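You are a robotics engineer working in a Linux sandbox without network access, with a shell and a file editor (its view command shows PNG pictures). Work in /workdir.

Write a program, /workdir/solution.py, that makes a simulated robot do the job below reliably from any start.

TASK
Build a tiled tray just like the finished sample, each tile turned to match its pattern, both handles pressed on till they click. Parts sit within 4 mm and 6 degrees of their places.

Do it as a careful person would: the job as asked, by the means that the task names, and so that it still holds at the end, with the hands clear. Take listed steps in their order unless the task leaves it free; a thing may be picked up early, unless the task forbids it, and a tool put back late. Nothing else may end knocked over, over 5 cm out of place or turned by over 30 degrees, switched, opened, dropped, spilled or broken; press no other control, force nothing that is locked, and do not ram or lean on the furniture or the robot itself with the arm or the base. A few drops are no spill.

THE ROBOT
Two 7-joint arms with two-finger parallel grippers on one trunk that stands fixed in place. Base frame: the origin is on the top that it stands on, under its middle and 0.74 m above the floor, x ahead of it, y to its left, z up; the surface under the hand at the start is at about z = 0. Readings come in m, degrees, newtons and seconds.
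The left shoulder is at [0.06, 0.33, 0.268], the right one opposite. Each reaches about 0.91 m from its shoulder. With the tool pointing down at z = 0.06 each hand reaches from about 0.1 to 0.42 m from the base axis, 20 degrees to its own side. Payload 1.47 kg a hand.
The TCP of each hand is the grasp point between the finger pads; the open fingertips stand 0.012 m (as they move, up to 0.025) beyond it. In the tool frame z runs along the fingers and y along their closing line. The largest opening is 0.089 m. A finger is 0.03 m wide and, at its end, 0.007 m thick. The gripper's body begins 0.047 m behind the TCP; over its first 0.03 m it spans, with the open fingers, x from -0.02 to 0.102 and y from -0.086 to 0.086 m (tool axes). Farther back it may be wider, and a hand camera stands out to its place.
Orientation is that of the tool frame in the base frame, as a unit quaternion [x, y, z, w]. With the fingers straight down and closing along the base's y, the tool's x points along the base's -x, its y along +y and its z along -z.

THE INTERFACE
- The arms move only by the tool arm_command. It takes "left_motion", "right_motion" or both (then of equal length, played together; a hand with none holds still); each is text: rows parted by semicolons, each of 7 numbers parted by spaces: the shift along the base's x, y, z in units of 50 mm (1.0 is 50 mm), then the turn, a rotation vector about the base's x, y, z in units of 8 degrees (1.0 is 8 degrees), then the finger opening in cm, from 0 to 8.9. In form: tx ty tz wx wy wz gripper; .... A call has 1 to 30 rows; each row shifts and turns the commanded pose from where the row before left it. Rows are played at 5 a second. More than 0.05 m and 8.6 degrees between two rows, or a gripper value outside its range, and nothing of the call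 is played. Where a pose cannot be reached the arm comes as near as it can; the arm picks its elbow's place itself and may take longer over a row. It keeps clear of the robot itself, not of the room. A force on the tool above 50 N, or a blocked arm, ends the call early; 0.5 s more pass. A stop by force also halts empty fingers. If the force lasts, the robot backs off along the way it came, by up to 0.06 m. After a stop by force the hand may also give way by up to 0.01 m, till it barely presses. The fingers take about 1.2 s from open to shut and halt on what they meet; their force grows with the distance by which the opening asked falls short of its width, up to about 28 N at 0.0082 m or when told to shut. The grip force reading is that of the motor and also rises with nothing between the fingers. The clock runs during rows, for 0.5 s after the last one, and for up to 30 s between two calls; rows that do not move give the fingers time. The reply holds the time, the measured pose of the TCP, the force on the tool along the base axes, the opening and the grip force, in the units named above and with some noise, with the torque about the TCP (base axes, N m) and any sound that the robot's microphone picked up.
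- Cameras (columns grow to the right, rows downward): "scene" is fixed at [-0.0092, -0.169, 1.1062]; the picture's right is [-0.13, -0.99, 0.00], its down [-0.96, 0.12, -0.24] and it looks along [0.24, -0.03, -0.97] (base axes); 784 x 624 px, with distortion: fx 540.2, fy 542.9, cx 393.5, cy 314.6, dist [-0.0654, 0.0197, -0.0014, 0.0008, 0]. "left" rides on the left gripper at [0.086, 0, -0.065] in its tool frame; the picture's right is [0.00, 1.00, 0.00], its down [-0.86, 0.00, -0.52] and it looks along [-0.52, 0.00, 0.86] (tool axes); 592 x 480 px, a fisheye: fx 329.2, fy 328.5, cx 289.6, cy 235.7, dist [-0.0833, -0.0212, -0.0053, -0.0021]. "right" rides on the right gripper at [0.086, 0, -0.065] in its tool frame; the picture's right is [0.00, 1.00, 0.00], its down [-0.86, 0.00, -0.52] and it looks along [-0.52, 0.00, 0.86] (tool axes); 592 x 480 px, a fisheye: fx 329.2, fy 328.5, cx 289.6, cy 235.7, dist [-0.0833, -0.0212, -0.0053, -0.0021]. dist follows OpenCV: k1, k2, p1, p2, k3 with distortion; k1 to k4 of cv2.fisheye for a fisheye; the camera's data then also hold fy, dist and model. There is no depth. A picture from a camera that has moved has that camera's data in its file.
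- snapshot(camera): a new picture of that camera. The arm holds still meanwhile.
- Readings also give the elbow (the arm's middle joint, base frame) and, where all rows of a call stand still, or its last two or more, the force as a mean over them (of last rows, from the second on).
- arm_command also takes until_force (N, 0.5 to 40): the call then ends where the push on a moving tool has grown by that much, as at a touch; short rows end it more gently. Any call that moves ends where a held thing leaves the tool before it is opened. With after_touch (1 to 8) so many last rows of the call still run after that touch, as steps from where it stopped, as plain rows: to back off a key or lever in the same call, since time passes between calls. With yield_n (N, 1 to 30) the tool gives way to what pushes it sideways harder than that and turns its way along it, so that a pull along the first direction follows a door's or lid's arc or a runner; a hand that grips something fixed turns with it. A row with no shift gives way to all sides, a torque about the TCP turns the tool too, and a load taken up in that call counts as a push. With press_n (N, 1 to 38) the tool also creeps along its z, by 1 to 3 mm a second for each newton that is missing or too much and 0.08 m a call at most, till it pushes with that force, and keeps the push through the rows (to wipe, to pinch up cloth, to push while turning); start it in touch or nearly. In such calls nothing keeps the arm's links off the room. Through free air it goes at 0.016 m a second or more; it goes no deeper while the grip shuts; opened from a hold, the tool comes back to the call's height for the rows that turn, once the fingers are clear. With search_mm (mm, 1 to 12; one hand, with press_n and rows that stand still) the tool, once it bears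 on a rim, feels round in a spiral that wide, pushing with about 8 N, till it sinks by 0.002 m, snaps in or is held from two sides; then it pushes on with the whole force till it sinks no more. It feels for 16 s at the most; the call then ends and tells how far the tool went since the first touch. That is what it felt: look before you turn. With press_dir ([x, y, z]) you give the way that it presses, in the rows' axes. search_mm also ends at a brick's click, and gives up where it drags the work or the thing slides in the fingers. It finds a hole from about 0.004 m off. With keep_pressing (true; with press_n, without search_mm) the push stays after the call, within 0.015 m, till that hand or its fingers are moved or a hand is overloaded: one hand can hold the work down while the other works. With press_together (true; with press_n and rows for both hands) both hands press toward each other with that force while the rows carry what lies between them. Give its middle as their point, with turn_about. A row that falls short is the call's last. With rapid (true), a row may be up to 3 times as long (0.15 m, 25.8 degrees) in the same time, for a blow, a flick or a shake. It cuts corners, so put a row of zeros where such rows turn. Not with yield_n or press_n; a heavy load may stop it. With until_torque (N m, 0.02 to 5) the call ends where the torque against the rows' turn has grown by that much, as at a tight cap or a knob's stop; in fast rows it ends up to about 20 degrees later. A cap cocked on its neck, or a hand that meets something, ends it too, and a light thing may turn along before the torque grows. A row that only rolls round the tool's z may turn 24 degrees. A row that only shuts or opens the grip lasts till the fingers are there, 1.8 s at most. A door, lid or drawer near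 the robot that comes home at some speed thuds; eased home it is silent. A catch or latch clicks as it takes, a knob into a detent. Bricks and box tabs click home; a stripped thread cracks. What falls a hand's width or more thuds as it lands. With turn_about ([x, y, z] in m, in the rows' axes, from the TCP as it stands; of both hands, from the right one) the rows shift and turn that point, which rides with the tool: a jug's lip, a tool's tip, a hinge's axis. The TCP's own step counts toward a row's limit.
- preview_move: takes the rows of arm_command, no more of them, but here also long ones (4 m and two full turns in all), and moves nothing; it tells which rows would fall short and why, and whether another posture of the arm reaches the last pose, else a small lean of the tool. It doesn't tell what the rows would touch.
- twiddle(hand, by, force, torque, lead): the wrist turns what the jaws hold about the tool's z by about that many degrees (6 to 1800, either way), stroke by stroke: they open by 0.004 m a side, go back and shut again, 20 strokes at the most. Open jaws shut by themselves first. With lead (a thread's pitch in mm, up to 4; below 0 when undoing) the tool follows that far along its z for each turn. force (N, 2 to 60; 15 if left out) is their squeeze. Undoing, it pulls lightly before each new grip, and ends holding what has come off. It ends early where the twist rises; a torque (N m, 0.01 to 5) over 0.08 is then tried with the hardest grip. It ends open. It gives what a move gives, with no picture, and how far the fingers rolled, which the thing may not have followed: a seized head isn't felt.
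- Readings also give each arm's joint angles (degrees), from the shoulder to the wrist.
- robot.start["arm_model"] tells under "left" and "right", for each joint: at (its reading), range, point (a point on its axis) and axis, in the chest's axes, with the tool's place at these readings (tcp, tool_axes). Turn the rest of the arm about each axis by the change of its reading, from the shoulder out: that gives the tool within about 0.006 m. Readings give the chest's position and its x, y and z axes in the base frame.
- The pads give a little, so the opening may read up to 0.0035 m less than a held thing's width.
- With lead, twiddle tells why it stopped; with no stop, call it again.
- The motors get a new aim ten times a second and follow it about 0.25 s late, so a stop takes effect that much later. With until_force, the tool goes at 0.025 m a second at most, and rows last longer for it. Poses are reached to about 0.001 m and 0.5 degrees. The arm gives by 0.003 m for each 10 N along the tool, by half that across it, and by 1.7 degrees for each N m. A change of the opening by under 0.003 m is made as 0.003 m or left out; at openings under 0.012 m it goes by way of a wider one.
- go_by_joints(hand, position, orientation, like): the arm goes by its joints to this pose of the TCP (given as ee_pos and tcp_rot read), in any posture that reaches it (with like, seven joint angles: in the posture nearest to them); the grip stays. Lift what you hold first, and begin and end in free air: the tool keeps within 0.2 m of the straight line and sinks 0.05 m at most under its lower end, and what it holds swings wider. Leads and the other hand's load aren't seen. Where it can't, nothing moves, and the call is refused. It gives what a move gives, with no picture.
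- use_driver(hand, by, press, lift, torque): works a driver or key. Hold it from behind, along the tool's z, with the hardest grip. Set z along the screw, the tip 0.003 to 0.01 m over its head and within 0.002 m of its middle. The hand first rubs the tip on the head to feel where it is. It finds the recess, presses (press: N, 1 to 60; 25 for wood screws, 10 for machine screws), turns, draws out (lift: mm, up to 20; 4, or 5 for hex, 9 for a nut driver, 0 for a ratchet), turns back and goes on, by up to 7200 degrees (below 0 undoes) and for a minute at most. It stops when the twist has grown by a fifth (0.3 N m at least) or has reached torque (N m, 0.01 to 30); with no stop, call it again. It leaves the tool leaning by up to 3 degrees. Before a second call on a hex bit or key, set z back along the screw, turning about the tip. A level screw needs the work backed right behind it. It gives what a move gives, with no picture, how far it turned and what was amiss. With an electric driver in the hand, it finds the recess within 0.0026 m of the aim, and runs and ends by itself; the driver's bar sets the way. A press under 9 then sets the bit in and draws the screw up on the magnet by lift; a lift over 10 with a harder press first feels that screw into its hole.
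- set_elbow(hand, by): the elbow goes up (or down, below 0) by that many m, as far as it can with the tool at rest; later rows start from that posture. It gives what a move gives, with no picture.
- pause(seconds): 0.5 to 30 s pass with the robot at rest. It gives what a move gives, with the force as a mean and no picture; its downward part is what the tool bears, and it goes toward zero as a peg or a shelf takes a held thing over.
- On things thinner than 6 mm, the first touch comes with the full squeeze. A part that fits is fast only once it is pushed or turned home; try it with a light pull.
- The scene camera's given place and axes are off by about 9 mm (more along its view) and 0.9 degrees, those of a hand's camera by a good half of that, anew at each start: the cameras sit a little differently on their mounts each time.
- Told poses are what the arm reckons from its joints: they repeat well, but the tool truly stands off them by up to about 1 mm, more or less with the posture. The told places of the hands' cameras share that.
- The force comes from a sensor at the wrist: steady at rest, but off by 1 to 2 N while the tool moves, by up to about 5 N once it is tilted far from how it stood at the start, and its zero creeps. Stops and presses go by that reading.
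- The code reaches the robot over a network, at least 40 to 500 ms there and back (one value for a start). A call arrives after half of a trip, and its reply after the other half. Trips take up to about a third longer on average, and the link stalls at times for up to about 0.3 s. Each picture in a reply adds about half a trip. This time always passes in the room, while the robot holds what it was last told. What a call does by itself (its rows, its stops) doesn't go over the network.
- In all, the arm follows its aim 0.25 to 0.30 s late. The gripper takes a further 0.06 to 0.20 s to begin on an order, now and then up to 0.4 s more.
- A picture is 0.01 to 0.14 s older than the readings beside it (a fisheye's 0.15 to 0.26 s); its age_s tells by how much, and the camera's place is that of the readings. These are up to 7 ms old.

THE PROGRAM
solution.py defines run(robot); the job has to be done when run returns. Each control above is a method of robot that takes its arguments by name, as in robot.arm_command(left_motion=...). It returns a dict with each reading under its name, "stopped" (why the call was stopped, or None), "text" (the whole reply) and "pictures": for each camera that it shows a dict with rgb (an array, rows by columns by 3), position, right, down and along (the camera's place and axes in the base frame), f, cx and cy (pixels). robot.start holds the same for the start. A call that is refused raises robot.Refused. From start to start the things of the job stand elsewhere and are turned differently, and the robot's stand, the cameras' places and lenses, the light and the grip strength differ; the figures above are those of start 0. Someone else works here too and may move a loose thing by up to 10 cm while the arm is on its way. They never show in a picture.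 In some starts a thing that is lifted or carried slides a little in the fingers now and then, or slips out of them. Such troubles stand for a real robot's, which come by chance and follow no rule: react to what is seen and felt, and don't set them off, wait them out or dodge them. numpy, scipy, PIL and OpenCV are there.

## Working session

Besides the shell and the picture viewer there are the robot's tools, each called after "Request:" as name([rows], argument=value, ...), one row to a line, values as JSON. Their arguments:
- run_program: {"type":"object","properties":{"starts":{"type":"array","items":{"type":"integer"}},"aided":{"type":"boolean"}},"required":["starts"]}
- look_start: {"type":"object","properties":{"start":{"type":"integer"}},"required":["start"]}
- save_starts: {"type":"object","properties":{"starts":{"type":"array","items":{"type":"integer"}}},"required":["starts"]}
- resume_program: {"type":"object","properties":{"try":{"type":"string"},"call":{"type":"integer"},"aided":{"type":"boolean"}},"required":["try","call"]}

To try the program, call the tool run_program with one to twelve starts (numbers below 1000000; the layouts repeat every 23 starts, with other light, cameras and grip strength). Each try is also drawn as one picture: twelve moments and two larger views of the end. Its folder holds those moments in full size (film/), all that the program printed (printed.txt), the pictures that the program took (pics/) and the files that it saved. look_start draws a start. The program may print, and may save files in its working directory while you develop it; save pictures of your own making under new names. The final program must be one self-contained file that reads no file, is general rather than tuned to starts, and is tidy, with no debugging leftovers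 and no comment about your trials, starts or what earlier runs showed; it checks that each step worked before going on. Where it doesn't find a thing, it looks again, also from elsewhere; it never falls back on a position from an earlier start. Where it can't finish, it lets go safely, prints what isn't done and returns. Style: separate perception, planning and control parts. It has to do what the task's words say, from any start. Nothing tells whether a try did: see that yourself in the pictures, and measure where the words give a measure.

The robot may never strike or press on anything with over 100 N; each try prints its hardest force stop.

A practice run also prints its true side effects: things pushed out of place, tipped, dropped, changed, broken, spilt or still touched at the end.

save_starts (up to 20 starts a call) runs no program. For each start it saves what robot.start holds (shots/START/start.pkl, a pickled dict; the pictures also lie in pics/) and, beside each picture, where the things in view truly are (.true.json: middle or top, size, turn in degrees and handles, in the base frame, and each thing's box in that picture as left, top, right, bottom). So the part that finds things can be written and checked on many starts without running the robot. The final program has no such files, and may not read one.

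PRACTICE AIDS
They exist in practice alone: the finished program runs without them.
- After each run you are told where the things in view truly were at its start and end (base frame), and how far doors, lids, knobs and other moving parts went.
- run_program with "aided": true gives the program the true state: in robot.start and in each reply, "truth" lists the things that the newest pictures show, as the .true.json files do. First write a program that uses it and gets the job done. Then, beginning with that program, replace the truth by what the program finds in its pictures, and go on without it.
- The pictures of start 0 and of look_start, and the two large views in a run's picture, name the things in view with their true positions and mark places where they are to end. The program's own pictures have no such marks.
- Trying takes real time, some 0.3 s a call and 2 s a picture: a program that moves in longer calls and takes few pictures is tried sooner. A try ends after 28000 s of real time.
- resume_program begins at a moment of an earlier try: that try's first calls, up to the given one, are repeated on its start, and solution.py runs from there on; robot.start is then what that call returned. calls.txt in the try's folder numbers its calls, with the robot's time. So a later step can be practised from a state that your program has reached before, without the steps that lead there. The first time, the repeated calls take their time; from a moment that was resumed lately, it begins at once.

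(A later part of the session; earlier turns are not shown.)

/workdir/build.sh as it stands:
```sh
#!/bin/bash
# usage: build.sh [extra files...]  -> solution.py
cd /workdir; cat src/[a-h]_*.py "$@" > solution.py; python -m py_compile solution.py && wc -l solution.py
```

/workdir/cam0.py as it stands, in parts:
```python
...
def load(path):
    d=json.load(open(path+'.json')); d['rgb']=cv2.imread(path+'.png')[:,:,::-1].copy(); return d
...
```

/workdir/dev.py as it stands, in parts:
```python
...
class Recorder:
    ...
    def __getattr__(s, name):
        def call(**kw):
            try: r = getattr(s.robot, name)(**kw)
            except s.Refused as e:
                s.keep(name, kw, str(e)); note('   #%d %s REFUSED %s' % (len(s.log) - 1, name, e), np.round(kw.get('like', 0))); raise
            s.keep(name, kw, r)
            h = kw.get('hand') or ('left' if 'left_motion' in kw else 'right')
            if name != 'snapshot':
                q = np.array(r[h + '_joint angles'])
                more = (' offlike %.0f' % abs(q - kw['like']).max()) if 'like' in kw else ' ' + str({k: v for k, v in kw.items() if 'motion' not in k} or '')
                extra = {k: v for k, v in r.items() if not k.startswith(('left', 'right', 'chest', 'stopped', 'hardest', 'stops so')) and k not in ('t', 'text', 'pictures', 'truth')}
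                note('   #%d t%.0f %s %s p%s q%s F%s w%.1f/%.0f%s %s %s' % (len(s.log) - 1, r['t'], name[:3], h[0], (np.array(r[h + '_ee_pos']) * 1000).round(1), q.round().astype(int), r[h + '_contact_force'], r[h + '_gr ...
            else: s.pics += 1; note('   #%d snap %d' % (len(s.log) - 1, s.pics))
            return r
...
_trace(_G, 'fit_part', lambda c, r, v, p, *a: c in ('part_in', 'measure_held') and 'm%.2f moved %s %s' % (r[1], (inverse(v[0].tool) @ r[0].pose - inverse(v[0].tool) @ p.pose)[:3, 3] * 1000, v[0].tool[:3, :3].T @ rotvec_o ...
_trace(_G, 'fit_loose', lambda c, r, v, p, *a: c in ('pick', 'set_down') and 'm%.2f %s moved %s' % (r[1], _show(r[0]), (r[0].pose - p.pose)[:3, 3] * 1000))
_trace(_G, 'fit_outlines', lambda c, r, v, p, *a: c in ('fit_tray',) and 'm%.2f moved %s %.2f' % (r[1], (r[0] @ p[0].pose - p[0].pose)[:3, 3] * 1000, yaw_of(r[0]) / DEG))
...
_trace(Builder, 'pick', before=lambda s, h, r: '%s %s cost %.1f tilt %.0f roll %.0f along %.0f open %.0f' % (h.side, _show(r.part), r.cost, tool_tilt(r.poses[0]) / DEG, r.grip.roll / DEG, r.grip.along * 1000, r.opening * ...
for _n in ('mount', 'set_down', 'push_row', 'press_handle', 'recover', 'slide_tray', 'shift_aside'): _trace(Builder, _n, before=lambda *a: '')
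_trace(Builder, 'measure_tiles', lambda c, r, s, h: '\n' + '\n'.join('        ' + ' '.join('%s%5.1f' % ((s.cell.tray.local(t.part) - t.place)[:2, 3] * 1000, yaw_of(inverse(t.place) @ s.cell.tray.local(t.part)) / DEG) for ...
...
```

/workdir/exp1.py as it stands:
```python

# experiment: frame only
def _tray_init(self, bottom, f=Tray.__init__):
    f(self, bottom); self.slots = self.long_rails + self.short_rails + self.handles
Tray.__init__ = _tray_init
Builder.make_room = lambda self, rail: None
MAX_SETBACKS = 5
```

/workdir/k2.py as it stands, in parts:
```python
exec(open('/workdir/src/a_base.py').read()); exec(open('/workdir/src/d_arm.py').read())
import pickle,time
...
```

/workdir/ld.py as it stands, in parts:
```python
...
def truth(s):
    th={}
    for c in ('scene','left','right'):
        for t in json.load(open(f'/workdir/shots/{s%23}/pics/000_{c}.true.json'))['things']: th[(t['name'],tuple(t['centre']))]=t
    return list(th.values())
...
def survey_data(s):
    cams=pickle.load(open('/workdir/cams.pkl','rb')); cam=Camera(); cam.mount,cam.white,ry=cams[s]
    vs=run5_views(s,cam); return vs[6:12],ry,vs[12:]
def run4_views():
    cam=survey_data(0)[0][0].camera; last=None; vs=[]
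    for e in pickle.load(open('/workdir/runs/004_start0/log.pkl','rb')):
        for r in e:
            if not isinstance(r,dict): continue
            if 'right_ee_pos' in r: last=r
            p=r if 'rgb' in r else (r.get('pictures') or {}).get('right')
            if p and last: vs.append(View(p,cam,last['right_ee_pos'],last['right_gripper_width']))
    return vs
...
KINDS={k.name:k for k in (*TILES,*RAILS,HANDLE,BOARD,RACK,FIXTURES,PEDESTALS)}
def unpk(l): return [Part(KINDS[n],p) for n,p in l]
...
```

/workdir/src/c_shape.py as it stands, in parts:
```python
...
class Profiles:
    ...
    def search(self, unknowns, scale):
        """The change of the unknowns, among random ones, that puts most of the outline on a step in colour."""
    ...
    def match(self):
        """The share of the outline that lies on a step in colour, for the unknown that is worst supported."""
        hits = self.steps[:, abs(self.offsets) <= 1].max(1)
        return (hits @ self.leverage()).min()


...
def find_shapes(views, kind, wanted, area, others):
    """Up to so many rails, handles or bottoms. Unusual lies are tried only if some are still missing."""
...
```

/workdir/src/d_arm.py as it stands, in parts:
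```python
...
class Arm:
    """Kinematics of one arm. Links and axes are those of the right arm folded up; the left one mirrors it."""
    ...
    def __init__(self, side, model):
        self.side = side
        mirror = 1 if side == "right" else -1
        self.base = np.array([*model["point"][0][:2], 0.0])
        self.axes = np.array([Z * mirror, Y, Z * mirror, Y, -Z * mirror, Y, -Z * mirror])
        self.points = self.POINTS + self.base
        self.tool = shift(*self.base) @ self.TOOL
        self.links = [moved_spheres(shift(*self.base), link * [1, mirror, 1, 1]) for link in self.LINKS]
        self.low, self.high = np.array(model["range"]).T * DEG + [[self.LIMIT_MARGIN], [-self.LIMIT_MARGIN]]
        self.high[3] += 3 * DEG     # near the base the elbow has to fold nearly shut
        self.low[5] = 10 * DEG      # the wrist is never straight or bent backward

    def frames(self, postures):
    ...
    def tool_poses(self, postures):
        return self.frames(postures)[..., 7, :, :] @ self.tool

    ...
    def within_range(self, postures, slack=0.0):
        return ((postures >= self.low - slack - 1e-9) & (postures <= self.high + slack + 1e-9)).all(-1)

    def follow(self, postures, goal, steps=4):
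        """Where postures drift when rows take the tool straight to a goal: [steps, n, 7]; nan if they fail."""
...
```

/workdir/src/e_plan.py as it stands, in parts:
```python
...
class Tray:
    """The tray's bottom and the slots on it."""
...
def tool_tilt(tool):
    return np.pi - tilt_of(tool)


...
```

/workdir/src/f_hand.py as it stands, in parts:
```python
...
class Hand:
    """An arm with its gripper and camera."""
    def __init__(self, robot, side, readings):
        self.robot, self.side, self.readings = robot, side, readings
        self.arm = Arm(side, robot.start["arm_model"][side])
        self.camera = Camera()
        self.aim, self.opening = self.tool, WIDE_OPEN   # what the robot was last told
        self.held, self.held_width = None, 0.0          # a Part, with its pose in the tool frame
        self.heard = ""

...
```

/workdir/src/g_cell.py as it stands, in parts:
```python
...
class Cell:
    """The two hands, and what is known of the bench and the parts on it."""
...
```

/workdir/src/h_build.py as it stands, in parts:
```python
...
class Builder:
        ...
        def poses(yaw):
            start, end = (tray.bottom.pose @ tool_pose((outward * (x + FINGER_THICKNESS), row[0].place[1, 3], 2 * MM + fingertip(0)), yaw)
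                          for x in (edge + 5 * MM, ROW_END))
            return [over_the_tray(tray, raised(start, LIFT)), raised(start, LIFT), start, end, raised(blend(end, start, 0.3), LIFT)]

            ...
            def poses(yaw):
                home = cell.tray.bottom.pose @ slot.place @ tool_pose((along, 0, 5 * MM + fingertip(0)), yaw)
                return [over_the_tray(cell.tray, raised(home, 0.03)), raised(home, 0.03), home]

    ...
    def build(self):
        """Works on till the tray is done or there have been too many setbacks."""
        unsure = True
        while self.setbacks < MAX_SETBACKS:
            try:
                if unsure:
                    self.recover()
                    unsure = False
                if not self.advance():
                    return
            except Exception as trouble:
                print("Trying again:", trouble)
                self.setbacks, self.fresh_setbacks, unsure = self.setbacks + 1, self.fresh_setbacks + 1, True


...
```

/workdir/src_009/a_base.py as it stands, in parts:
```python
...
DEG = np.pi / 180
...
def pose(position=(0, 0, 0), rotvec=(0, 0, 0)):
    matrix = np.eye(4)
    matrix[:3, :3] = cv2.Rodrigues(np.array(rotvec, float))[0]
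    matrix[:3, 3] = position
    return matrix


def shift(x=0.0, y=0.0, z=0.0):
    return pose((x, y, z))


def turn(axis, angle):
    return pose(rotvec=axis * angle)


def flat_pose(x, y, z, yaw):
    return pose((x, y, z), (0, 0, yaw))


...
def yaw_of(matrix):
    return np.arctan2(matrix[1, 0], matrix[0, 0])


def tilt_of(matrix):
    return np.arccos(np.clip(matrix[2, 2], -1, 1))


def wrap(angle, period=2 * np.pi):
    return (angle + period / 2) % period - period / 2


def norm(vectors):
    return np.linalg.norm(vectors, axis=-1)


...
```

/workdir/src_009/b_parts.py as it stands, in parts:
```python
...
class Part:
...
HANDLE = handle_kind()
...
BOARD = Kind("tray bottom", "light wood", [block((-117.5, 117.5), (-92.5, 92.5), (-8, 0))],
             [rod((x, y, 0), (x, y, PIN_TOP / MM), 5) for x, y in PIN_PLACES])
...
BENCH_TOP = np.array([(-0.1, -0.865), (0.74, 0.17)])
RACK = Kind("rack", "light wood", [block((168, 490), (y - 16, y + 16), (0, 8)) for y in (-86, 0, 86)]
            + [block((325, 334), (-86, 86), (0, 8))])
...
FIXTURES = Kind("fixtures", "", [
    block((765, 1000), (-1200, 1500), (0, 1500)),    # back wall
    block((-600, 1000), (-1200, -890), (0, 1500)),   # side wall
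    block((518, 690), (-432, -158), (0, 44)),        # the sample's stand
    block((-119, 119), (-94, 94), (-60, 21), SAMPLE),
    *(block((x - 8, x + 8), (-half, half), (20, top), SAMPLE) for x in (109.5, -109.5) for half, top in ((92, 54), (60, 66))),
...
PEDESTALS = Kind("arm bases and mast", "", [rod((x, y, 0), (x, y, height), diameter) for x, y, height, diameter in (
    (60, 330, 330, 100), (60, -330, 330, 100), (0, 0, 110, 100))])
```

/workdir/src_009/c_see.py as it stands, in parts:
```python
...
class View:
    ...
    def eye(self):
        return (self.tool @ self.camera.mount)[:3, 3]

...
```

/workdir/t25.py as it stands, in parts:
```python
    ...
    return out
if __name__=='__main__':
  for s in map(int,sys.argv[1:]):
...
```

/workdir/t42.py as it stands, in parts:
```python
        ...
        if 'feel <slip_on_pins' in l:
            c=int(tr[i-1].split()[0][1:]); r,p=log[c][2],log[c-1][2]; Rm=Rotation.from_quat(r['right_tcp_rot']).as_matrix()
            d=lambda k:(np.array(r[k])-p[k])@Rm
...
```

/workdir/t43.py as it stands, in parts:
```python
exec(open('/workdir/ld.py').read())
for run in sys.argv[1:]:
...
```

```bash
cd /workdir && cat > mkworld.py <<'EOF'
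exec(open('/workdir/ld.py').read())
W=pickle.load(open('worlds.pkl','rb')) if os.path.exists('worlds.pkl') else {}
for d in sorted(glob.glob('runs/*/fits.pkl')):
    s=int(d.split('start')[1].split('/')[0])%23
    if s in W: continue
    fits,_=pickle.load(open(d,'rb')); tr=open(d[:-8]+'trace.txt').read()
    m=re.search(r'take_stock <survey missing \[\]\n((?:          .*\n)+)',tr)
    if not m: continue
    parts=[]
    for l in m.group(1).strip('\n').split('\n'):
        n,p,y,t=re.match(r'\s+(?:loose )?([a-z ]+?) \[(.*?)\] y(\S+) t(\S+)',l).groups()
        parts.append((n,flat_pose(*np.array(p.split(),float)/1000,float(y)*DEG)@turn(X,float(t)*DEG)))
    W[s]=parts
for s in (0,6,7,8,10,13,14,16,19,20,21,22):
    if s in W: continue
    vs,ry,_=survey_data(s); sc=[Part(FIXTURES,shift(y=ry)),Part(PEDESTALS,np.eye(4)),Part(RACK,shift(y=ry))]; area=BENCH_TOP+(0,ry)
    ps=find_shapes(vs,BOARD,1,area,sc)
    for k in (*RAILS,HANDLE): ps+=find_shapes(vs,k,2,area,sc+ps)
    for t in truth(s):
        if 'tile' in t['name']: ps.append(Part(KINDS[t['name']],flat_pose(*t['centre'][:2],.017,t['yaw']*DEG)))
    W[s]=[(p.kind.name,p.pose) for p in sc[2:]+ps]
pickle.dump(W,open('worlds.pkl','wb'))
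for s in sorted(W):
    ps=unpk(W[s]); print(s,len(ps),'ry %.2f'%ps[0].pose[1,3],' '.join('%s(%.2f,%.2f,%.0f)r%.0f'%(p.kind.name[0]+('_' if tilt_of(p.pose)>1 else ''),*p.pose[:2,3],wrap(yaw_of(p.pose),np.pi)/DEG,100*norm(p.pose[:2,3]-(.06,-.33))) for p in ps[1:] if p.kind not in TILES))
EOF
python mkworld.py
cat > mock.py <<'EOF'
"""kinematic stand-in: perception is an oracle.  mock.py STARTS"""
exec(open('/workdir/ld.py').read())
import traceback
WORLDS=pickle.load(open('/workdir/worlds.pkl','rb')); VERB=os.environ.get('V')
def note(*a): pass
class Mock:
    class Refused(Exception): pass
    def __init__(s,n):
        s.start=pickle.load(open(f'/workdir/shots/{n}/start.pkl','rb')); s.n=0; s.out=[]; s.high=0
        s.arm={h:Arm(h,s.start['arm_model'][h]) for h in ('left','right')}; s.q={h:np.array(s.start[h+'_joint angles'])*DEG for h in s.arm}
    def reply(s,h,opening=None):
        s.n+=1; T=s.arm[h].tool_poses(s.q[h]); hand=getattr(s.cell,h)
        r={h+'_ee_pos':T[:3,3],h+'_tcp_rot':Rotation.from_matrix(T[:3,:3]).as_quat(),h+'_joint angles':s.q[h]/DEG,'text':'','stopped':None}
        if hand.held and T[2,3]>s.high: s.high=T[2,3]
        if opening is not None: r[h+'_gripper_width']=hand.held_width if hand.held else .016 if abs(opening-.006)<1e-6 else opening
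        return r
    def go_by_joints(s,hand,position,like,orientation): s.q[hand]=np.array(like)*DEG; return s.reply(hand)
    def arm_command(s,**kw):
        h='left' if 'left_motion' in kw else 'right'; arm=s.arm[h]; T=getattr(s.cell,h).aim.copy()
        for row in kw[h+'_motion'].split(';'):
            r=np.array(row.split(),float); p=T[:3,3]+r[:3]*.05; T=pose(rotvec=r[3:6]*8*DEG)@T; T[:3,3]=p
            q=arm.follow(s.q[h][None],T,2)[-1,0]
            if not np.isfinite(q).all() or not arm.within_range(q,4*DEG): s.out.append('RANGE %s'%(q/DEG).round()); break
            s.q[h]=q
        return s.reply(h,r[6]/100)
class V:
    def __init__(s,hand): s.tool=hand.tool
Hand.look=lambda s:V(s)
fit_loose=lambda v,p,o:(Part(p.kind,p.pose),1.); fit_part=lambda v,p,d,o:(Part(p.kind,p.pose),1.); fit_outlines=lambda *a:(np.eye(4),1.)
bench_colour=lambda v:np.ones(3)
def calibrate(cam,*a): cam.calibrated=True
def find_rack(s):
    ps=unpk(s.world); ry=ps[0].pose[1,3]; s.fixtures,s.rack,s.area=[Part(FIXTURES,shift(y=ry))],ps[0],BENCH_TOP+(0,ry); s.loose=[p for p in ps if p.kind in TILES]
def take_stock(s,v,e):
    if s.tray is None:
        ps=unpk(s.world); s.tray=Tray(ps[1]); s.loose=ps[2:]
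    if len(v)<8: M.out.append('views%d'%len(v))
    return []
Cell.find_rack,Cell.take_stock=find_rack,take_stock
def wrapm(name,f):
    g=getattr(Builder,name)
    def w(s,*a):
        t=f(s,*a); M.out.append(t)
        if VERB: print(t,flush=True)
        return g(s,*a)
    setattr(Builder,name,w)
wrapm('pick',lambda s,h,r:(r.part.kind.name[0].upper() if h.side=='left' else r.part.kind.name[0])+('/%d'%round(tool_tilt(r.poses[0])/DEG) if tool_tilt(r.poses[0])>2*DEG else ''))
wrapm('set_down',lambda *a:'v'); wrapm('slide_tray',lambda s,g:'SLIDE%s'%((g-s.cell.tray.bottom.pose)[:2,3]*100).round()); wrapm('push_row',lambda *a:'>'); wrapm('press_handle',lambda *a:'P')
Builder.press_note=None
_print=print
def print(*a,**k):
    if a and a[0]=='Trying again:':
        M.out.append('!!'+(str(a[1]) if isinstance(a[1],Trouble) else traceback.format_exc())+'!!')
    else: _print(*a,**k)
MAX_SETBACKS=2
def simulate(n,world):
    global M
    M=Mock(n); c=M.cell=Cell(M); c.world=world; t=time.time(); b=Builder(c); b.build()
    print('%2d'%n,'ry %.2f'%c.rack.pose[1,3],' '.join(M.out),'| calls',M.n,'high %.2f'%M.high,'%.0fs'%(time.time()-t),flush=True)
    return c
if __name__=='__main__':
    for n in map(int,sys.argv[1:]): simulate(n,WORLDS[n])
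EOF
(timeout 550 python mock.py 0 6 7 8 9 10 13 > o1.txt 2>&1 & timeout 550 python mock.py 14 16 19 20 21 22 > o2.txt 2>&1; wait); cat o1.txt o2.txt
```

```text
0 20 ry -0.05 t(0.37,-0.43,-89)r33 l(0.17,-0.34,66)r11 l(0.24,-0.59,-3)r32 s(0.34,-0.68,-6)r45 s(0.32,-0.63,0)r40 h(0.21,-0.73,1)r43 h_(0.41,-0.80,-2)r59
6 20 ry -0.05 t(0.26,-0.34,-78)r21 l(0.26,-0.54,0)r29 l(0.31,-0.58,-1)r35 s(0.32,-0.68,-3)r44 s(0.30,-0.64,0)r40 h(0.37,-0.72,-2)r50 h_(0.36,-0.82,44)r57
7 20 ry 0.35 t(0.28,0.06,38)r44 l(0.32,-0.12,-5)r33 l(0.27,-0.17,1)r27 s(0.22,-0.23,-12)r19 s(0.34,-0.29,-4)r28 h_(0.31,-0.38,3)r26 h_(0.27,-0.48,15)r26
8 20 ry 0.25 t(0.32,-0.05,-14)r38 l(0.44,-0.27,5)r38 l(0.13,-0.22,-10)r13 s(0.31,-0.41,6)r26 s(0.37,-0.21,-4)r33 h_(0.37,-0.53,-29)r37 h_(0.44,-0.52,-26)r42
9 20 ry 0.25 t(0.32,-0.03,71)r40 l(0.36,-0.27,-4)r31 l(0.33,-0.21,-3)r29 s(0.51,-0.33,9)r45 s(0.41,-0.52,6)r40 h_(0.44,-0.45,11)r40 h(0.20,-0.42,25)r16
10 20 ry -0.15 t(0.37,-0.49,43)r35 l(0.12,-0.57,-79)r25 l(0.34,-0.67,-3)r45 s(0.23,-0.77,6)r47 s(0.29,-0.72,-2)r46 h(0.36,-0.82,-4)r58 h_(0.28,-0.90,-22)r61
13 20 ry 0.05 t(0.30,-0.24,-22)r25 l(0.30,-0.67,1)r41 l(0.17,-0.44,14)r16 s(0.44,-0.44,-23)r39 s(0.30,-0.51,-5)r30 h_(0.42,-0.76,-12)r56 h_(0.30,-0.62,-2)r38
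14 20 ry 0.05 t(0.32,-0.20,-7)r29 l(0.29,-0.35,6)r23 l(0.27,-0.41,8)r23 s(0.48,-0.50,18)r45 s(0.17,-0.51,29)r21 h_(0.30,-0.65,-2)r40 h_(0.24,-0.70,-33)r41
16 20 ry 0.25 t(0.33,-0.02,-7)r41 l(0.46,-0.23,-24)r41 l(0.21,-0.19,-21)r20 s(0.33,-0.33,-6)r27 s(0.32,-0.38,0)r26 h_(0.37,-0.56,5)r39 h_(0.31,-0.41,2)r26
19 20 ry 0.25 t(0.29,-0.08,79)r34 l(0.11,0.01,86)r34 l(0.49,-0.17,-81)r46 s(0.29,-0.34,-1)r23 s(0.23,-0.28,1)r18 h_(0.38,-0.43,-10)r34 h_(0.28,-0.52,-14)r30
20 20 ry -0.16 t(0.42,-0.41,-85)r37 l(0.41,-0.63,3)r46 l(0.24,-0.51,77)r25 s(0.45,-0.72,12)r55 s(0.11,-0.48,-65)r16 h(0.41,-0.82,10)r61 h(0.36,-0.87,2)r62
21 20 ry 0.35 t(0.25,0.08,31)r45 l(0.49,-0.44,2)r44 l(0.24,-0.12,-2)r27 s(0.45,0.01,-69)r52 s(0.45,-0.17,-4)r42 h(0.37,-0.40,4)r32 h_(0.35,-0.32,-13)r29
22 20 ry -0.06 t(0.31,-0.34,87)r25 l(0.12,-0.51,-69)r19 l(0.40,-0.52,-6)r39 s(0.29,-0.59,2)r34 s(0.32,-0.68,-0)r44 h(0.25,-0.72,3)r44 h_(0.28,-0.82,-47)r54
 0 ry -0.05 l l/14 c b b c c b b c b f f b > > > s > > > s h P h/8 v h P | calls 344 high 0.16 20s
 6 ry -0.05 l l v SLIDE[ 9. -9.] l c b b c c b b c b f f b > > > s > > > s h P h/8 v h P | calls 368 high 0.17 20s
 7 ry 0.35 l SLIDE[4. 0.] l C B B C C B B/14 C B/14 F F B/14 > > > s > > > s h/8 v h P h/13 v h P | calls 367 high 0.15 22s
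 8 ry 0.25 l l/14 C B B C C B B C B/14 F F B/14 > > > s > > > s h/8 v h P h/8 v h P | calls 363 high 0.14 22s
 9 ry 0.25 l l F v C B B C C B B C B/14 F F B/24 > > > s > > > s h/20 P h/8 v h P | calls 365 high 0.14 22s
10 ry -0.15 l SLIDE[-4.  0.] l c b b c c b b c b f f b/14 > > > s > > > s h P h/8 v h P | calls 352 high 0.16 19s
13 ry 0.05 l SLIDE[6. 3.] l b v c b b c c b b c b f f b > > > s > > > s h/8 v h P h/13 v h P | calls 379 high 0.15 22s
14 ry 0.05 l SLIDE[ 3. -3.] l/17 c b b c c b b c b f f b > > > s > > > s h/8 v h P h/8 v h P | calls 362 high 0.14 22s
16 ry 0.25 l SLIDE[-1.  0.] l C B B C C B B C B/14 F F B/14 > > > s > > > s h/8 v h P h/13 v h P | calls 369 high 0.14 22s
19 ry 0.25 l SLIDE[2. 4.] l C B B C C B B C RANGE [nan nan nan nan nan nan nan] B/14 F F B/14 > > > s > > > s h/8 v h P h/8 v h P | calls 371 high 0.14 22s
20 ry -0.16 l SLIDE[-5. -3.] l c b b c c b b c b f f b/14 > > > s > > > s h P h P | calls 336 high 0.18 18s
21 ry 0.35 l s v SLIDE[7. 0.] l C v C B B C C B B/14 C B/14 F F B/24 > > > s > > > s h P h/8 v h P | calls 390 high 0.14 24s
22 ry -0.06 l SLIDE[ 6. -8.] l c b b c c b b c b f f b > > > s > > > s h P h/8 v h P | calls 352 high 0.17 20s
```

```bash
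cd /workdir && python - <<'EOF'
def sub(path, old, new):
    s=open(path).read(); assert s.count(old)==1,(path,old,s.count(old)); open(path,'w').write(s.replace(old,new))
sub('src/d_arm.py','''        self.high[3] += 3 * DEG     # near the base the elbow has to fold nearly shut
        self.low[5] = 10 * DEG      # the wrist is never straight or bent backward
''','''        self.high[3] += 3 * DEG                         # near the base the elbow has to fold nearly shut
        self.low[3], self.low[5] = 45 * DEG, 10 * DEG   # neither the elbow nor the wrist is ever straight
''')
EOF
python mock.py 19 && ./build.sh dev.py exp1.py
```

```text
19 ry 0.25 l SLIDE[2. 4.] l C B B C C B B C RANGE [nan nan nan nan nan nan nan] B/14 F F B/14 > > > s > > > s h/8 v h P h/8 v h P | calls 371 high 0.14 23s
2121 solution.py
```

Request:
run_program(starts=[1,2,3,4,5,11,12,15])

```text
start 1: the program ran to its end; ended at 797 s after 546 calls; force stops 0; side effects: none; picture: runs/010_start1/film.png
truly, at the start (base frame, m): tray bottom middle [0.355, -0.088, 0.02], turned -154.0 degrees; corner tile middle [0.285, 0.248, 0.013], turned -87.0 degrees; border tile middle [0.201, 0.243, 0.013], turned 1.0 degrees; border tile middle [0.455, 0.252, 0.013], turned 178.0 degrees; corner tile middle [0.45, 0.333, 0.013], turned -1.0 degrees; border tile middle [0.37, 0.335, 0.013], turned -91.0 degrees; flower tile middle [0.285, 0.161, 0.013], turned 0.0 degrees; flower tile middle [0.366, 0.254, 0.013], turned 3.0 degrees; border tile middle [0.203, 0.34, 0.013], turned -90.0 degrees; corner tile middle [0.291, 0.335, 0.013], turned -1.0 degrees; border tile middle [0.201, 0.16, 0.013], turned 103.0 degrees; border tile middle [0.455, 0.161, 0.013], turned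 -177.0 degrees; corner tile middle [0.363, 0.157, 0.013], turned -3.0 degrees; long rail middle [0.357, -0.344, 0.01], turned -1.0 degrees; short rail middle [0.217, -0.427, 0.01], turned 1.0 degrees; long rail middle [0.261, -0.266, 0.01], turned 0.0 degrees
truly, at the end (base frame, m): tray bottom middle [0.322, -0.09, 0.02], turned -138.0 degrees; corner tile middle [0.285, 0.248, 0.013], turned -87.0 degrees; border tile middle [0.201, 0.243, 0.013], turned 1.0 degrees; border tile middle [0.455, 0.252, 0.013], turned 178.0 degrees; corner tile middle [0.45, 0.333, 0.013], turned -1.0 degrees; border tile middle [0.37, 0.335, 0.013], turned -91.0 degrees; flower tile middle [0.285, 0.161, 0.013], turned 0.0 degrees; flower tile middle [0.366, 0.254, 0.013], turned 3.0 degrees; border tile middle [0.203, 0.34, 0.013], turned -90.0 degrees; corner tile middle [0.291, 0.335, 0.013], turned -1.0 degrees; border tile middle [0.201, 0.16, 0.013], turned 103.0 degrees; border tile middle [0.455, 0.161, 0.013], turned -177.0 degrees; corner tile middle [0.363, 0.157, 0.013], turned -3.0 degrees; long rail middle [0.265, -0.027, 0.018], turned 42.0 degrees; short rail middle [0.36, -0.33, 0.01], turned -134.0 degrees; long rail middle [0.377, -0.153, 0.018], turned -138.0 degrees
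#135 Trying again: the short rail does not sit in the fingers as it should
#255 Trying again: the short rail does not go onto its pins
#375 Trying again: the short rail does not go onto its pins
#485 Trying again: the tray is no longer where it was
#544 Trying again: could not find: tray bottom
#546 cpu 111 pics 167

start 2: the program ran to its end; ended at 502 s after 306 calls; force stops 0; side effects: none; picture: runs/010_start2/film.png
truly, at the start (base frame, m): tray bottom middle [0.355, -0.062, 0.02], turned -162.0 degrees; corner tile middle [0.285, 0.248, 0.013], turned -87.0 degrees; border tile middle [0.2, 0.248, 0.013], turned -4.0 degrees; border tile middle [0.464, 0.243, 0.013], turned 177.0 degrees; corner tile middle [0.459, 0.333, 0.013], turned -5.0 degrees; border tile middle [0.37, 0.335, 0.013], turned -91.0 degrees; flower tile middle [0.285, 0.161, 0.013], turned 0.0 degrees; flower tile middle [0.37, 0.248, 0.013], turned 3.0 degrees; border tile middle [0.203, 0.342, 0.013], turned -94.0 degrees; corner tile middle [0.285, 0.335, 0.013], turned 1.0 degrees; border tile middle [0.197, 0.164, 0.013], turned 97.0 degrees; border tile middle [0.454, 0.16, 0.013], turned -171.0 degrees; corner tile middle [0.37, 0.161, 0.013], turned 3.0 degrees; long rail middle [0.334, -0.242, 0.01], turned -2.0 degrees; short rail middle [0.317, -0.328, 0.01], turned -2.0 degrees; long rail middle [0.365, -0.288, 0.01], turned 1.0 degrees
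truly, at the end (base frame, m): tray bottom middle [0.326, -0.031, 0.02], turned -170.0 degrees; corner tile middle [0.285, 0.248, 0.013], turned -87.0 degrees; border tile middle [0.2, 0.248, 0.013], turned -4.0 degrees; border tile middle [0.464, 0.243, 0.013], turned 177.0 degrees; corner tile middle [0.459, 0.333, 0.013], turned -5.0 degrees; border tile middle [0.37, 0.335, 0.013], turned -91.0 degrees; flower tile middle [0.285, 0.161, 0.013], turned 0.0 degrees; flower tile middle [0.37, 0.248, 0.013], turned 3.0 degrees; border tile middle [0.203, 0.342, 0.013], turned -94.0 degrees; corner tile middle [0.285, 0.335, 0.013], turned 1.0 degrees; border tile middle [0.197, 0.164, 0.013], turned 97.0 degrees; border tile middle [0.454, 0.16, 0.013], turned -171.0 degrees; corner tile middle [0.37, 0.161, 0.013], turned 3.0 degrees; long rail middle [0.311, 0.052, 0.018], turned 10.0 degrees; short rail middle [0.434, -0.013, 0.018], turned 100.0 degrees; long rail middle [0.34, -0.115, 0.018], turned 10.0 degrees
#38 Trying again: a long rail is not in the right hand
#175 Trying again: the long rail does not go onto its pins
#230 Trying again: a short rail is not in the right hand
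#282 Trying again: a short rail did not stay as it was set down
#304 Trying again: a short rail is no longer where it was
#306 cpu 102 pics 93

start 3: the program ran to its end; ended at 906 s after 541 calls; force stops 0; side effects: none; picture: runs/010_start3/film.png
truly, at the start (base frame, m): tray bottom middle [0.248, -0.037, 0.02], turned -101.0 degrees; corner tile middle [0.285, 0.248, 0.013], turned -87.0 degrees; border tile middle [0.195, 0.25, 0.013], turned 3.0 degrees; border tile middle [0.459, 0.252, 0.013], turned -178.0 degrees; corner tile middle [0.457, 0.329, 0.013], turned 0.0 degrees; border tile middle [0.37, 0.335, 0.013], turned -91.0 degrees; flower tile middle [0.286, 0.165, 0.013], turned 3.0 degrees; flower tile middle [0.37, 0.248, 0.013], turned 3.0 degrees; border tile middle [0.2, 0.331, 0.013], turned -85.0 degrees; corner tile middle [0.285, 0.335, 0.013], turned 1.0 degrees; border tile middle [0.194, 0.156, 0.013], turned 96.0 degrees; border tile middle [0.455, 0.161, 0.013], turned -177.0 degrees; corner tile middle [0.37, 0.161, 0.013], turned 3.0 degrees; long rail middle [0.286, -0.215, 0.01], turned -5.0 degrees; short rail middle [0.275, -0.326, 0.01], turned 1.0 degrees; long rail middle [0.345, -0.276, 0.01], turned -8.0 degrees
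truly, at the end (base frame, m): tray bottom middle [0.298, -0.024, 0.02], turned -100.0 degrees; corner tile middle [0.285, 0.248, 0.013], turned -87.0 degrees; border tile middle [0.195, 0.25, 0.013], turned 3.0 degrees; border tile middle [0.459, 0.252, 0.013], turned -178.0 degrees; corner tile middle [0.457, 0.329, 0.013], turned 0.0 degrees; border tile middle [0.37, 0.335, 0.013], turned -91.0 degrees; flower tile middle [0.286, 0.165, 0.013], turned 3.0 degrees; flower tile middle [0.37, 0.248, 0.013], turned 3.0 degrees; border tile middle [0.2, 0.331, 0.013], turned -85.0 degrees; corner tile middle [0.285, 0.335, 0.013], turned 1.0 degrees; border tile middle [0.194, 0.156, 0.013], turned 96.0 degrees; border tile middle [0.455, 0.161, 0.013], turned -177.0 degrees; corner tile middle [0.37, 0.161, 0.013], turned 3.0 degrees; long rail middle [0.215, -0.009, 0.018], turned 80.0 degrees; short rail middle [0.316, 0.085, 0.018], turned 170.0 degrees; long rail middle [0.382, -0.037, 0.018], turned 80.0 degrees
#195 Trying again: the short rail does not go onto its pins
#314 Trying again: the short rail does not go onto its pins
#433 Trying again: the short rail does not go onto its pins
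#480 Trying again: the tray is no longer where it was
#539 Trying again: could not find: tray bottom
#541 cpu 121 pics 166

start 4: the program ran to its end; ended at 587 s after 314 calls; force stops 0; side effects: none; picture: runs/010_start4/film.png
truly, at the start (base frame, m): tray bottom middle [0.311, -0.029, 0.02], turned -160.0 degrees; corner tile middle [0.285, 0.298, 0.013], turned -87.0 degrees; border tile middle [0.21, 0.302, 0.013], turned -6.0 degrees; border tile middle [0.455, 0.298, 0.013], turned -180.0 degrees; corner tile middle [0.461, 0.382, 0.013], turned -11.0 degrees; border tile middle [0.37, 0.385, 0.013], turned -91.0 degrees; flower tile middle [0.286, 0.217, 0.013], turned 0.0 degrees; flower tile middle [0.371, 0.301, 0.013], turned 4.0 degrees; border tile middle [0.202, 0.392, 0.013], turned -92.0 degrees; corner tile middle [0.285, 0.385, 0.013], turned 1.0 degrees; border tile middle [0.194, 0.211, 0.013], turned 97.0 degrees; border tile middle [0.461, 0.207, 0.013], turned -174.0 degrees; corner tile middle [0.367, 0.211, 0.013], turned 2.0 degrees; long rail middle [0.32, -0.18, 0.01], turned 0.0 degrees; short rail middle [0.291, -0.292, 0.01], turned -3.0 degrees; long rail middle [0.309, -0.234, 0.01], turned 7.0 degrees
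truly, at the end (base frame, m): tray bottom middle [0.315, -0.029, 0.02], turned 174.0 degrees; corner tile middle [0.285, 0.298, 0.013], turned -87.0 degrees; border tile middle [0.21, 0.302, 0.013], turned -6.0 degrees; border tile middle [0.455, 0.298, 0.013], turned -180.0 degrees; corner tile middle [0.461, 0.382, 0.013], turned -11.0 degrees; border tile middle [0.37, 0.385, 0.013], turned -91.0 degrees; flower tile middle [0.286, 0.217, 0.013], turned 0.0 degrees; flower tile middle [0.371, 0.301, 0.013], turned 4.0 degrees; border tile middle [0.202, 0.392, 0.013], turned -92.0 degrees; corner tile middle [0.285, 0.385, 0.013], turned 1.0 degrees; border tile middle [0.194, 0.211, 0.013], turned 97.0 degrees; border tile middle [0.461, 0.207, 0.013], turned -174.0 degrees; corner tile middle [0.367, 0.211, 0.013], turned 2.0 degrees; long rail middle [0.324, 0.055, 0.018], turned -6.0 degrees; short rail middle [0.206, -0.017, 0.018], turned 84.0 degrees; long rail middle [0.306, -0.113, 0.018], turned -6.0 degrees
#166 Trying again: a handle did not stay as it was set down
#203 Trying again: a handle did not stay as it was set down
#239 Trying again: a handle did not stay as it was set down
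#275 Trying again: a handle did not stay as it was set down
#312 Trying again: a handle did not stay as it was set down
#314 cpu 75 pics 87

start 5: the program ran to its end; ended at 995 s after 496 calls; force stops 0; side effects: none; picture: runs/010_start5/film.png
truly, at the start (base frame, m): tray bottom middle [0.352, -0.254, 0.02], turned 4.0 degrees; corner tile middle [0.285, 0.048, 0.013], turned -87.0 degrees; border tile middle [0.2, 0.048, 0.013], turned -4.0 degrees; border tile middle [0.463, 0.047, 0.013], turned -179.0 degrees; corner tile middle [0.455, 0.135, 0.013], turned -2.0 degrees; border tile middle [0.37, 0.135, 0.013], turned -91.0 degrees; flower tile middle [0.285, -0.039, 0.013], turned 0.0 degrees; flower tile middle [0.37, 0.042, 0.013], turned 4.0 degrees; border tile middle [0.208, 0.134, 0.013], turned -92.0 degrees; corner tile middle [0.289, 0.134, 0.013], turned 3.0 degrees; border tile middle [0.198, -0.033, 0.013], turned 97.0 degrees; border tile middle [0.462, -0.039, 0.013], turned 179.0 degrees; corner tile middle [0.37, -0.039, 0.013], turned 3.0 degrees; long rail middle [0.271, -0.423, 0.01], turned 5.0 degrees; short rail middle [0.46, -0.505, 0.01], turned -174.0 degrees; long rail middle [0.139, -0.502, 0.01], turned 3.0 degrees
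truly, at the end (base frame, m): tray bottom middle [0.351, -0.224, 0.02], turned -58.0 degrees; corner tile middle [0.285, 0.048, 0.013], turned -87.0 degrees; border tile middle [0.2, 0.048, 0.013], turned -4.0 degrees; border tile middle [0.463, 0.047, 0.013], turned -179.0 degrees; corner tile middle [0.455, 0.135, 0.013], turned -2.0 degrees; border tile middle [0.37, 0.135, 0.013], turned -91.0 degrees; flower tile middle [0.285, -0.039, 0.013], turned 0.0 degrees; flower tile middle [0.37, 0.042, 0.013], turned 4.0 degrees; border tile middle [0.208, 0.134, 0.013], turned -92.0 degrees; corner tile middle [0.289, 0.134, 0.013], turned 3.0 degrees; border tile middle [0.198, -0.033, 0.013], turned 97.0 degrees; border tile middle [0.462, -0.039, 0.013], turned 179.0 degrees; corner tile middle [-0.004, -0.695, 0.005], turned -145.0 degrees; long rail middle [0.422, -0.179, 0.018], turned 122.0 degrees; short rail middle [0.41, -0.316, 0.018], turned 32.0 degrees; long rail middle [0.28, -0.268, 0.018], turned -57.0 degrees
#66 Trying again: a long rail is not in the right hand
#249 Trying again: the short rail does not go onto its pins
#368 Trying again: the right hand does not get to where it should
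#458 Trying again: a handle did not stay as it was set down
#494 Trying again: a handle did not stay as it was set down
#496 cpu 130 pics 139

start 11: the program ran to its end; ended at 595 s after 370 calls; force stops 0; side effects: none; picture: runs/010_start11/film.png
truly, at the start (base frame, m): tray bottom middle [0.376, 0.045, 0.02], turned -17.0 degrees; corner tile middle [0.285, 0.348, 0.013], turned -87.0 degrees; border tile middle [0.197, 0.346, 0.013], turned -12.0 degrees; border tile middle [0.463, 0.346, 0.013], turned 178.0 degrees; corner tile middle [0.451, 0.44, 0.013], turned -5.0 degrees; border tile middle [0.366, 0.438, 0.013], turned -85.0 degrees; flower tile middle [0.285, 0.261, 0.013], turned 0.0 degrees; flower tile middle [0.37, 0.348, 0.013], turned 3.0 degrees; border tile middle [0.2, 0.435, 0.013], turned -93.0 degrees; corner tile middle [0.285, 0.435, 0.013], turned 1.0 degrees; border tile middle [0.193, 0.261, 0.013], turned 95.0 degrees; border tile middle [0.446, 0.261, 0.013], turned -179.0 degrees; corner tile middle [0.37, 0.261, 0.013], turned 3.0 degrees; long rail middle [0.328, -0.117, 0.01], turned 2.0 degrees; short rail middle [0.363, -0.247, 0.01], turned 3.0 degrees; long rail middle [0.349, -0.182, 0.01], turned 0.0 degrees
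truly, at the end (base frame, m): tray bottom middle [0.327, 0.031, 0.02], turned -8.0 degrees; corner tile middle [0.285, 0.348, 0.013], turned -87.0 degrees; border tile middle [0.197, 0.346, 0.013], turned -12.0 degrees; border tile middle [0.463, 0.346, 0.013], turned 178.0 degrees; corner tile middle [0.451, 0.44, 0.013], turned -5.0 degrees; border tile middle [0.366, 0.438, 0.013], turned -85.0 degrees; flower tile middle [0.285, 0.261, 0.013], turned 0.0 degrees; flower tile middle [0.37, 0.348, 0.013], turned 3.0 degrees; border tile middle [0.2, 0.435, 0.013], turned -93.0 degrees; corner tile middle [0.285, 0.435, 0.013], turned 1.0 degrees; border tile middle [0.193, 0.261, 0.013], turned 95.0 degrees; border tile middle [0.446, 0.261, 0.013], turned -179.0 degrees; corner tile middle [0.37, 0.261, 0.013], turned 3.0 degrees; long rail middle [0.339, 0.114, 0.018], turned -8.0 degrees; short rail middle [0.219, 0.045, 0.023], turned 82.0 degrees; long rail middle [0.316, -0.053, 0.018], turned 172.0 degrees
#195 Trying again: the short rail does not go onto its pins
#260 Trying again: a handle did not stay as it was set down
#296 Trying again: a handle did not stay as it was set down
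#332 Trying again: a handle did not stay as it was set down
#368 Trying again: a handle did not stay as it was set down
#370 cpu 87 pics 107

start 12: the program ran to its end; ended at 768 s after 530 calls; force stops 0; side effects: none; picture: runs/010_start12/film.png
truly, at the start (base frame, m): tray bottom middle [0.297, -0.049, 0.02], turned -141.0 degrees; corner tile middle [0.285, 0.248, 0.013], turned -87.0 degrees; border tile middle [0.2, 0.248, 0.013], turned -4.0 degrees; border tile middle [0.455, 0.248, 0.013], turned -180.0 degrees; corner tile middle [0.457, 0.337, 0.013], turned -1.0 degrees; border tile middle [0.37, 0.335, 0.013], turned -91.0 degrees; flower tile middle [0.285, 0.161, 0.013], turned 0.0 degrees; flower tile middle [0.37, 0.248, 0.013], turned 3.0 degrees; border tile middle [0.205, 0.34, 0.013], turned -93.0 degrees; corner tile middle [0.288, 0.341, 0.013], turned 0.0 degrees; border tile middle [0.199, 0.159, 0.013], turned 89.0 degrees; border tile middle [0.455, 0.161, 0.013], turned -177.0 degrees; corner tile middle [0.371, 0.16, 0.013], turned 6.0 degrees; long rail middle [0.318, -0.224, 0.01], turned 0.0 degrees; short rail middle [0.303, -0.36, 0.01], turned 2.0 degrees; long rail middle [0.326, -0.288, 0.01], turned -177.0 degrees
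truly, at the end (base frame, m): tray bottom middle [0.306, -0.05, 0.02], turned -133.0 degrees; corner tile middle [0.285, 0.248, 0.013], turned -87.0 degrees; border tile middle [0.2, 0.248, 0.013], turned -4.0 degrees; border tile middle [0.455, 0.248, 0.013], turned -180.0 degrees; corner tile middle [0.457, 0.337, 0.013], turned -1.0 degrees; border tile middle [0.37, 0.335, 0.013], turned -91.0 degrees; flower tile middle [0.285, 0.161, 0.013], turned 0.0 degrees; flower tile middle [0.37, 0.248, 0.013], turned 3.0 degrees; border tile middle [0.205, 0.34, 0.013], turned -93.0 degrees; corner tile middle [0.288, 0.341, 0.013], turned 0.0 degrees; border tile middle [0.199, 0.159, 0.013], turned 89.0 degrees; border tile middle [0.455, 0.161, 0.013], turned -177.0 degrees; corner tile middle [0.371, 0.16, 0.013], turned 6.0 degrees; long rail middle [0.367, -0.107, 0.018], turned -133.0 degrees; short rail middle [0.493, -0.405, 0.01], turned 125.0 degrees; long rail middle [0.245, 0.008, 0.018], turned -133.0 degrees
#182 Trying again: the short rail does not go onto its pins
#218 Trying again: a short rail is not in the right hand
#347 Trying again: the right hand does not get to where it should
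#467 Trying again: the short rail does not go onto its pins
#528 Trying again: could not find: tray bottom
#530 cpu 126 pics 161

start 15: the program ran to its end; ended at 606 s after 259 calls; force stops 0; side effects: none; picture: runs/010_start15/film.png
truly, at the start (base frame, m): tray bottom middle [0.276, -0.031, 0.02], turned 150.0 degrees; corner tile middle [0.285, 0.248, 0.013], turned -87.0 degrees; border tile middle [0.2, 0.248, 0.013], turned -4.0 degrees; border tile middle [0.457, 0.248, 0.013], turned -175.0 degrees; corner tile middle [0.452, 0.338, 0.013], turned 3.0 degrees; border tile middle [0.37, 0.335, 0.013], turned -91.0 degrees; flower tile middle [0.287, 0.164, 0.013], turned -2.0 degrees; flower tile middle [0.37, 0.248, 0.013], turned 3.0 degrees; border tile middle [0.194, 0.333, 0.013], turned -89.0 degrees; corner tile middle [0.285, 0.335, 0.013], turned 1.0 degrees; border tile middle [0.193, 0.163, 0.013], turned 100.0 degrees; border tile middle [0.461, 0.156, 0.013], turned -177.0 degrees; corner tile middle [0.368, 0.169, 0.013], turned 3.0 degrees; long rail middle [0.31, -0.219, 0.01], turned -5.0 degrees; short rail middle [0.372, -0.331, 0.01], turned -1.0 degrees; long rail middle [0.323, -0.271, 0.01], turned -3.0 degrees
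truly, at the end (base frame, m): tray bottom middle [0.276, -0.031, 0.02], turned 150.0 degrees; corner tile middle [0.285, 0.248, 0.013], turned -87.0 degrees; border tile middle [0.2, 0.248, 0.013], turned -4.0 degrees; border tile middle [0.457, 0.248, 0.013], turned -175.0 degrees; corner tile middle [0.452, 0.338, 0.013], turned 3.0 degrees; border tile middle [0.37, 0.335, 0.013], turned -91.0 degrees; flower tile middle [0.287, 0.164, 0.013], turned -2.0 degrees; flower tile middle [0.37, 0.248, 0.013], turned 3.0 degrees; border tile middle [0.194, 0.333, 0.013], turned -89.0 degrees; corner tile middle [0.285, 0.335, 0.013], turned 1.0 degrees; border tile middle [0.193, 0.163, 0.013], turned 100.0 degrees; border tile middle [0.461, 0.156, 0.013], turned -177.0 degrees; corner tile middle [0.368, 0.169, 0.013], turned 3.0 degrees; long rail middle [0.31, -0.219, 0.01], turned -5.0 degrees; short rail middle [0.372, -0.331, 0.01], turned -1.0 degrees; long rail middle [0.323, -0.271, 0.01], turned -3.0 degrees
#63 Trying again: could not find: tray bottom
#114 Trying again: could not find: tray bottom
#163 Trying again: could not find: long rail, short rail
#210 Trying again: could not find: long rail, short rail
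#257 Trying again: could not find: long rail, short rail
#259 cpu 544 pics 121
```

```bash
cd /workdir && python mkworld.py | tail -21 | cut -c1-200 | grep -E '^(1|2|3|4|5|11|12|15) '; cat > pins.py <<'EOF'
# pins.py RUNS: one line per mounting: the probes
import sys,re
for run in sys.argv[1:]:
    out=''
    for l in open(f'runs/{run}/trace.txt'):
        if l.startswith('FILL'): kind=l[5:10]
        m=re.match(r'\s+#(\d+)',l)
        if m: c=m.group(1)
        if l.startswith('MOUNT'): out+=f'\n  {kind} #{c}:'
        if 'feel <slip_on' in l or 'feel <lay' in l: out+=' %.1f'%float(l.split('[')[1].split(']')[0].split()[2])
        if l.startswith('>>> Try'): out+=' !'+l[18:48].strip()
    print(run,out)
EOF
python pins.py 010_start{1,2,3,4,5,11,12}
```

```text
010_start1 
  long  #38: 5.1 0.1 0.1
  long  #73: 5.1 5.9 5.8 4.8 0.3 -0.2
  short #117: 0.9 0.5
  short #133: !the short rail does not sit in
  short #169: 5.0 4.3 0.6 9.0 2.1 6.5 2.1 2.1 -0.2 9.2 5.2 5.9 5.8 5.6 !the short rail does not go ont
  short #291: 4.8 4.7 5.1 4.5 4.7 4.7 5.6 6.4 5.1 5.0 5.0 3.8 !the short rail does not go ont
  short #410: 4.0 5.1 4.8 5.1 5.0 4.9 4.0 5.2 6.5 6.2 !the tray is no longer where it !could not find: tray bottom
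010_start2  !a long rail is not in the righ
  long  #64: 0.4 0.9
  long  #91: 5.2 6.2 5.8 6.0 5.9 6.7 7.0 6.0 7.2 6.3 7.0 7.2 !the long rail does not go onto
  long  #212: 1.0 0.9
  short #229: !a short rail is not in the rig
  short #254: 1.1 0.2 !a short rail did not stay as i !a short rail is no longer wher
010_start3 
  long  #38: 5.3 1.2 0.8
  long  #72: 4.5 -0.2 -0.1
  short #95: 0.2 0.6
  short #111: 5.4 14.0 15.0 13.8 12.7 11.4 14.6 13.0 15.0 14.8 5.5 14.8 !the short rail does not go ont
  short #230: 4.9 4.7 5.1 4.5 5.8 5.4 5.1 5.9 5.7 5.6 6.0 5.7 !the short rail does not go ont
  short #349: 5.9 5.1 5.8 5.0 5.7 5.6 6.3 9.0 8.5 9.2 9.2 10.2 !the short rail does not go ont
  short #468: 6.4 !the tray is no longer where it !could not find: tray bottom
010_start4 
  long  #37: 1.2 0.5
  long  #64: 0.3 1.1
  short #80: 0.6 0.6
  short #97: 0.8 0.7
  handl #113: 4.7 0.7 2.1 !a handle did not stay as it wa !a handle did not stay as it wa !a handle did not stay as it wa !a handle did not stay as it wa !a handle did not stay as it wa
010_start5 
  long  #39: 0.6 1.2 !a long rail is not in the righ
  long  #92: 5.7 6.8 6.2 6.4 5.7 0.3 0.8
  short #163: 5.3 4.6 4.8 5.2 5.2 -0.0 9.2 5.0 5.3 5.9 6.1 5.9 6.2 !the short rail does not go ont
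  short #286: 4.9 5.3 4.3 1.0 8.7 3.6 4.2 4.0 6.8 6.7 6.3 4.8 !the right hand does not get to
  short #402: 1.0 9.2 1.3 1.1
  short #428: 0.8 1.0 !a handle did not stay as it wa !a handle did not stay as it wa
010_start11 
  long  #37: 0.8 0.7
  long  #64: 0.3 1.0
  short #80: 0.7 8.8 2.1 0.3 6.7
  short #111: 5.4 5.5 6.0 6.6 4.8 6.0 5.8 6.3 5.3 6.2 6.1 5.8 !the short rail does not go ont
  short #230: 0.2 1.3 !a handle did not stay as it wa !a handle did not stay as it wa !a handle did not stay as it wa !a handle did not stay as it wa
010_start12 
  long  #38: 0.0 0.5
  long  #65: 0.6 0.9
  short #81: 0.8 2.6
  short #98: 5.4 5.0 5.4 5.5 5.2 5.1 4.7 5.2 5.3 6.0 5.9 5.9 !the short rail does not go ont
  short #217: !a short rail is not in the rig
  short #263: 6.1 6.3 6.1 5.7 6.6 5.8 5.8 6.5 5.7 6.4 6.1 6.1 !the right hand does not get to
  short #383: 8.0 7.4 7.3 7.9 7.8 7.5 7.4 7.3 7.6 7.4 6.9 6.8 !the short rail does not go ont !could not find: tray bottom
```

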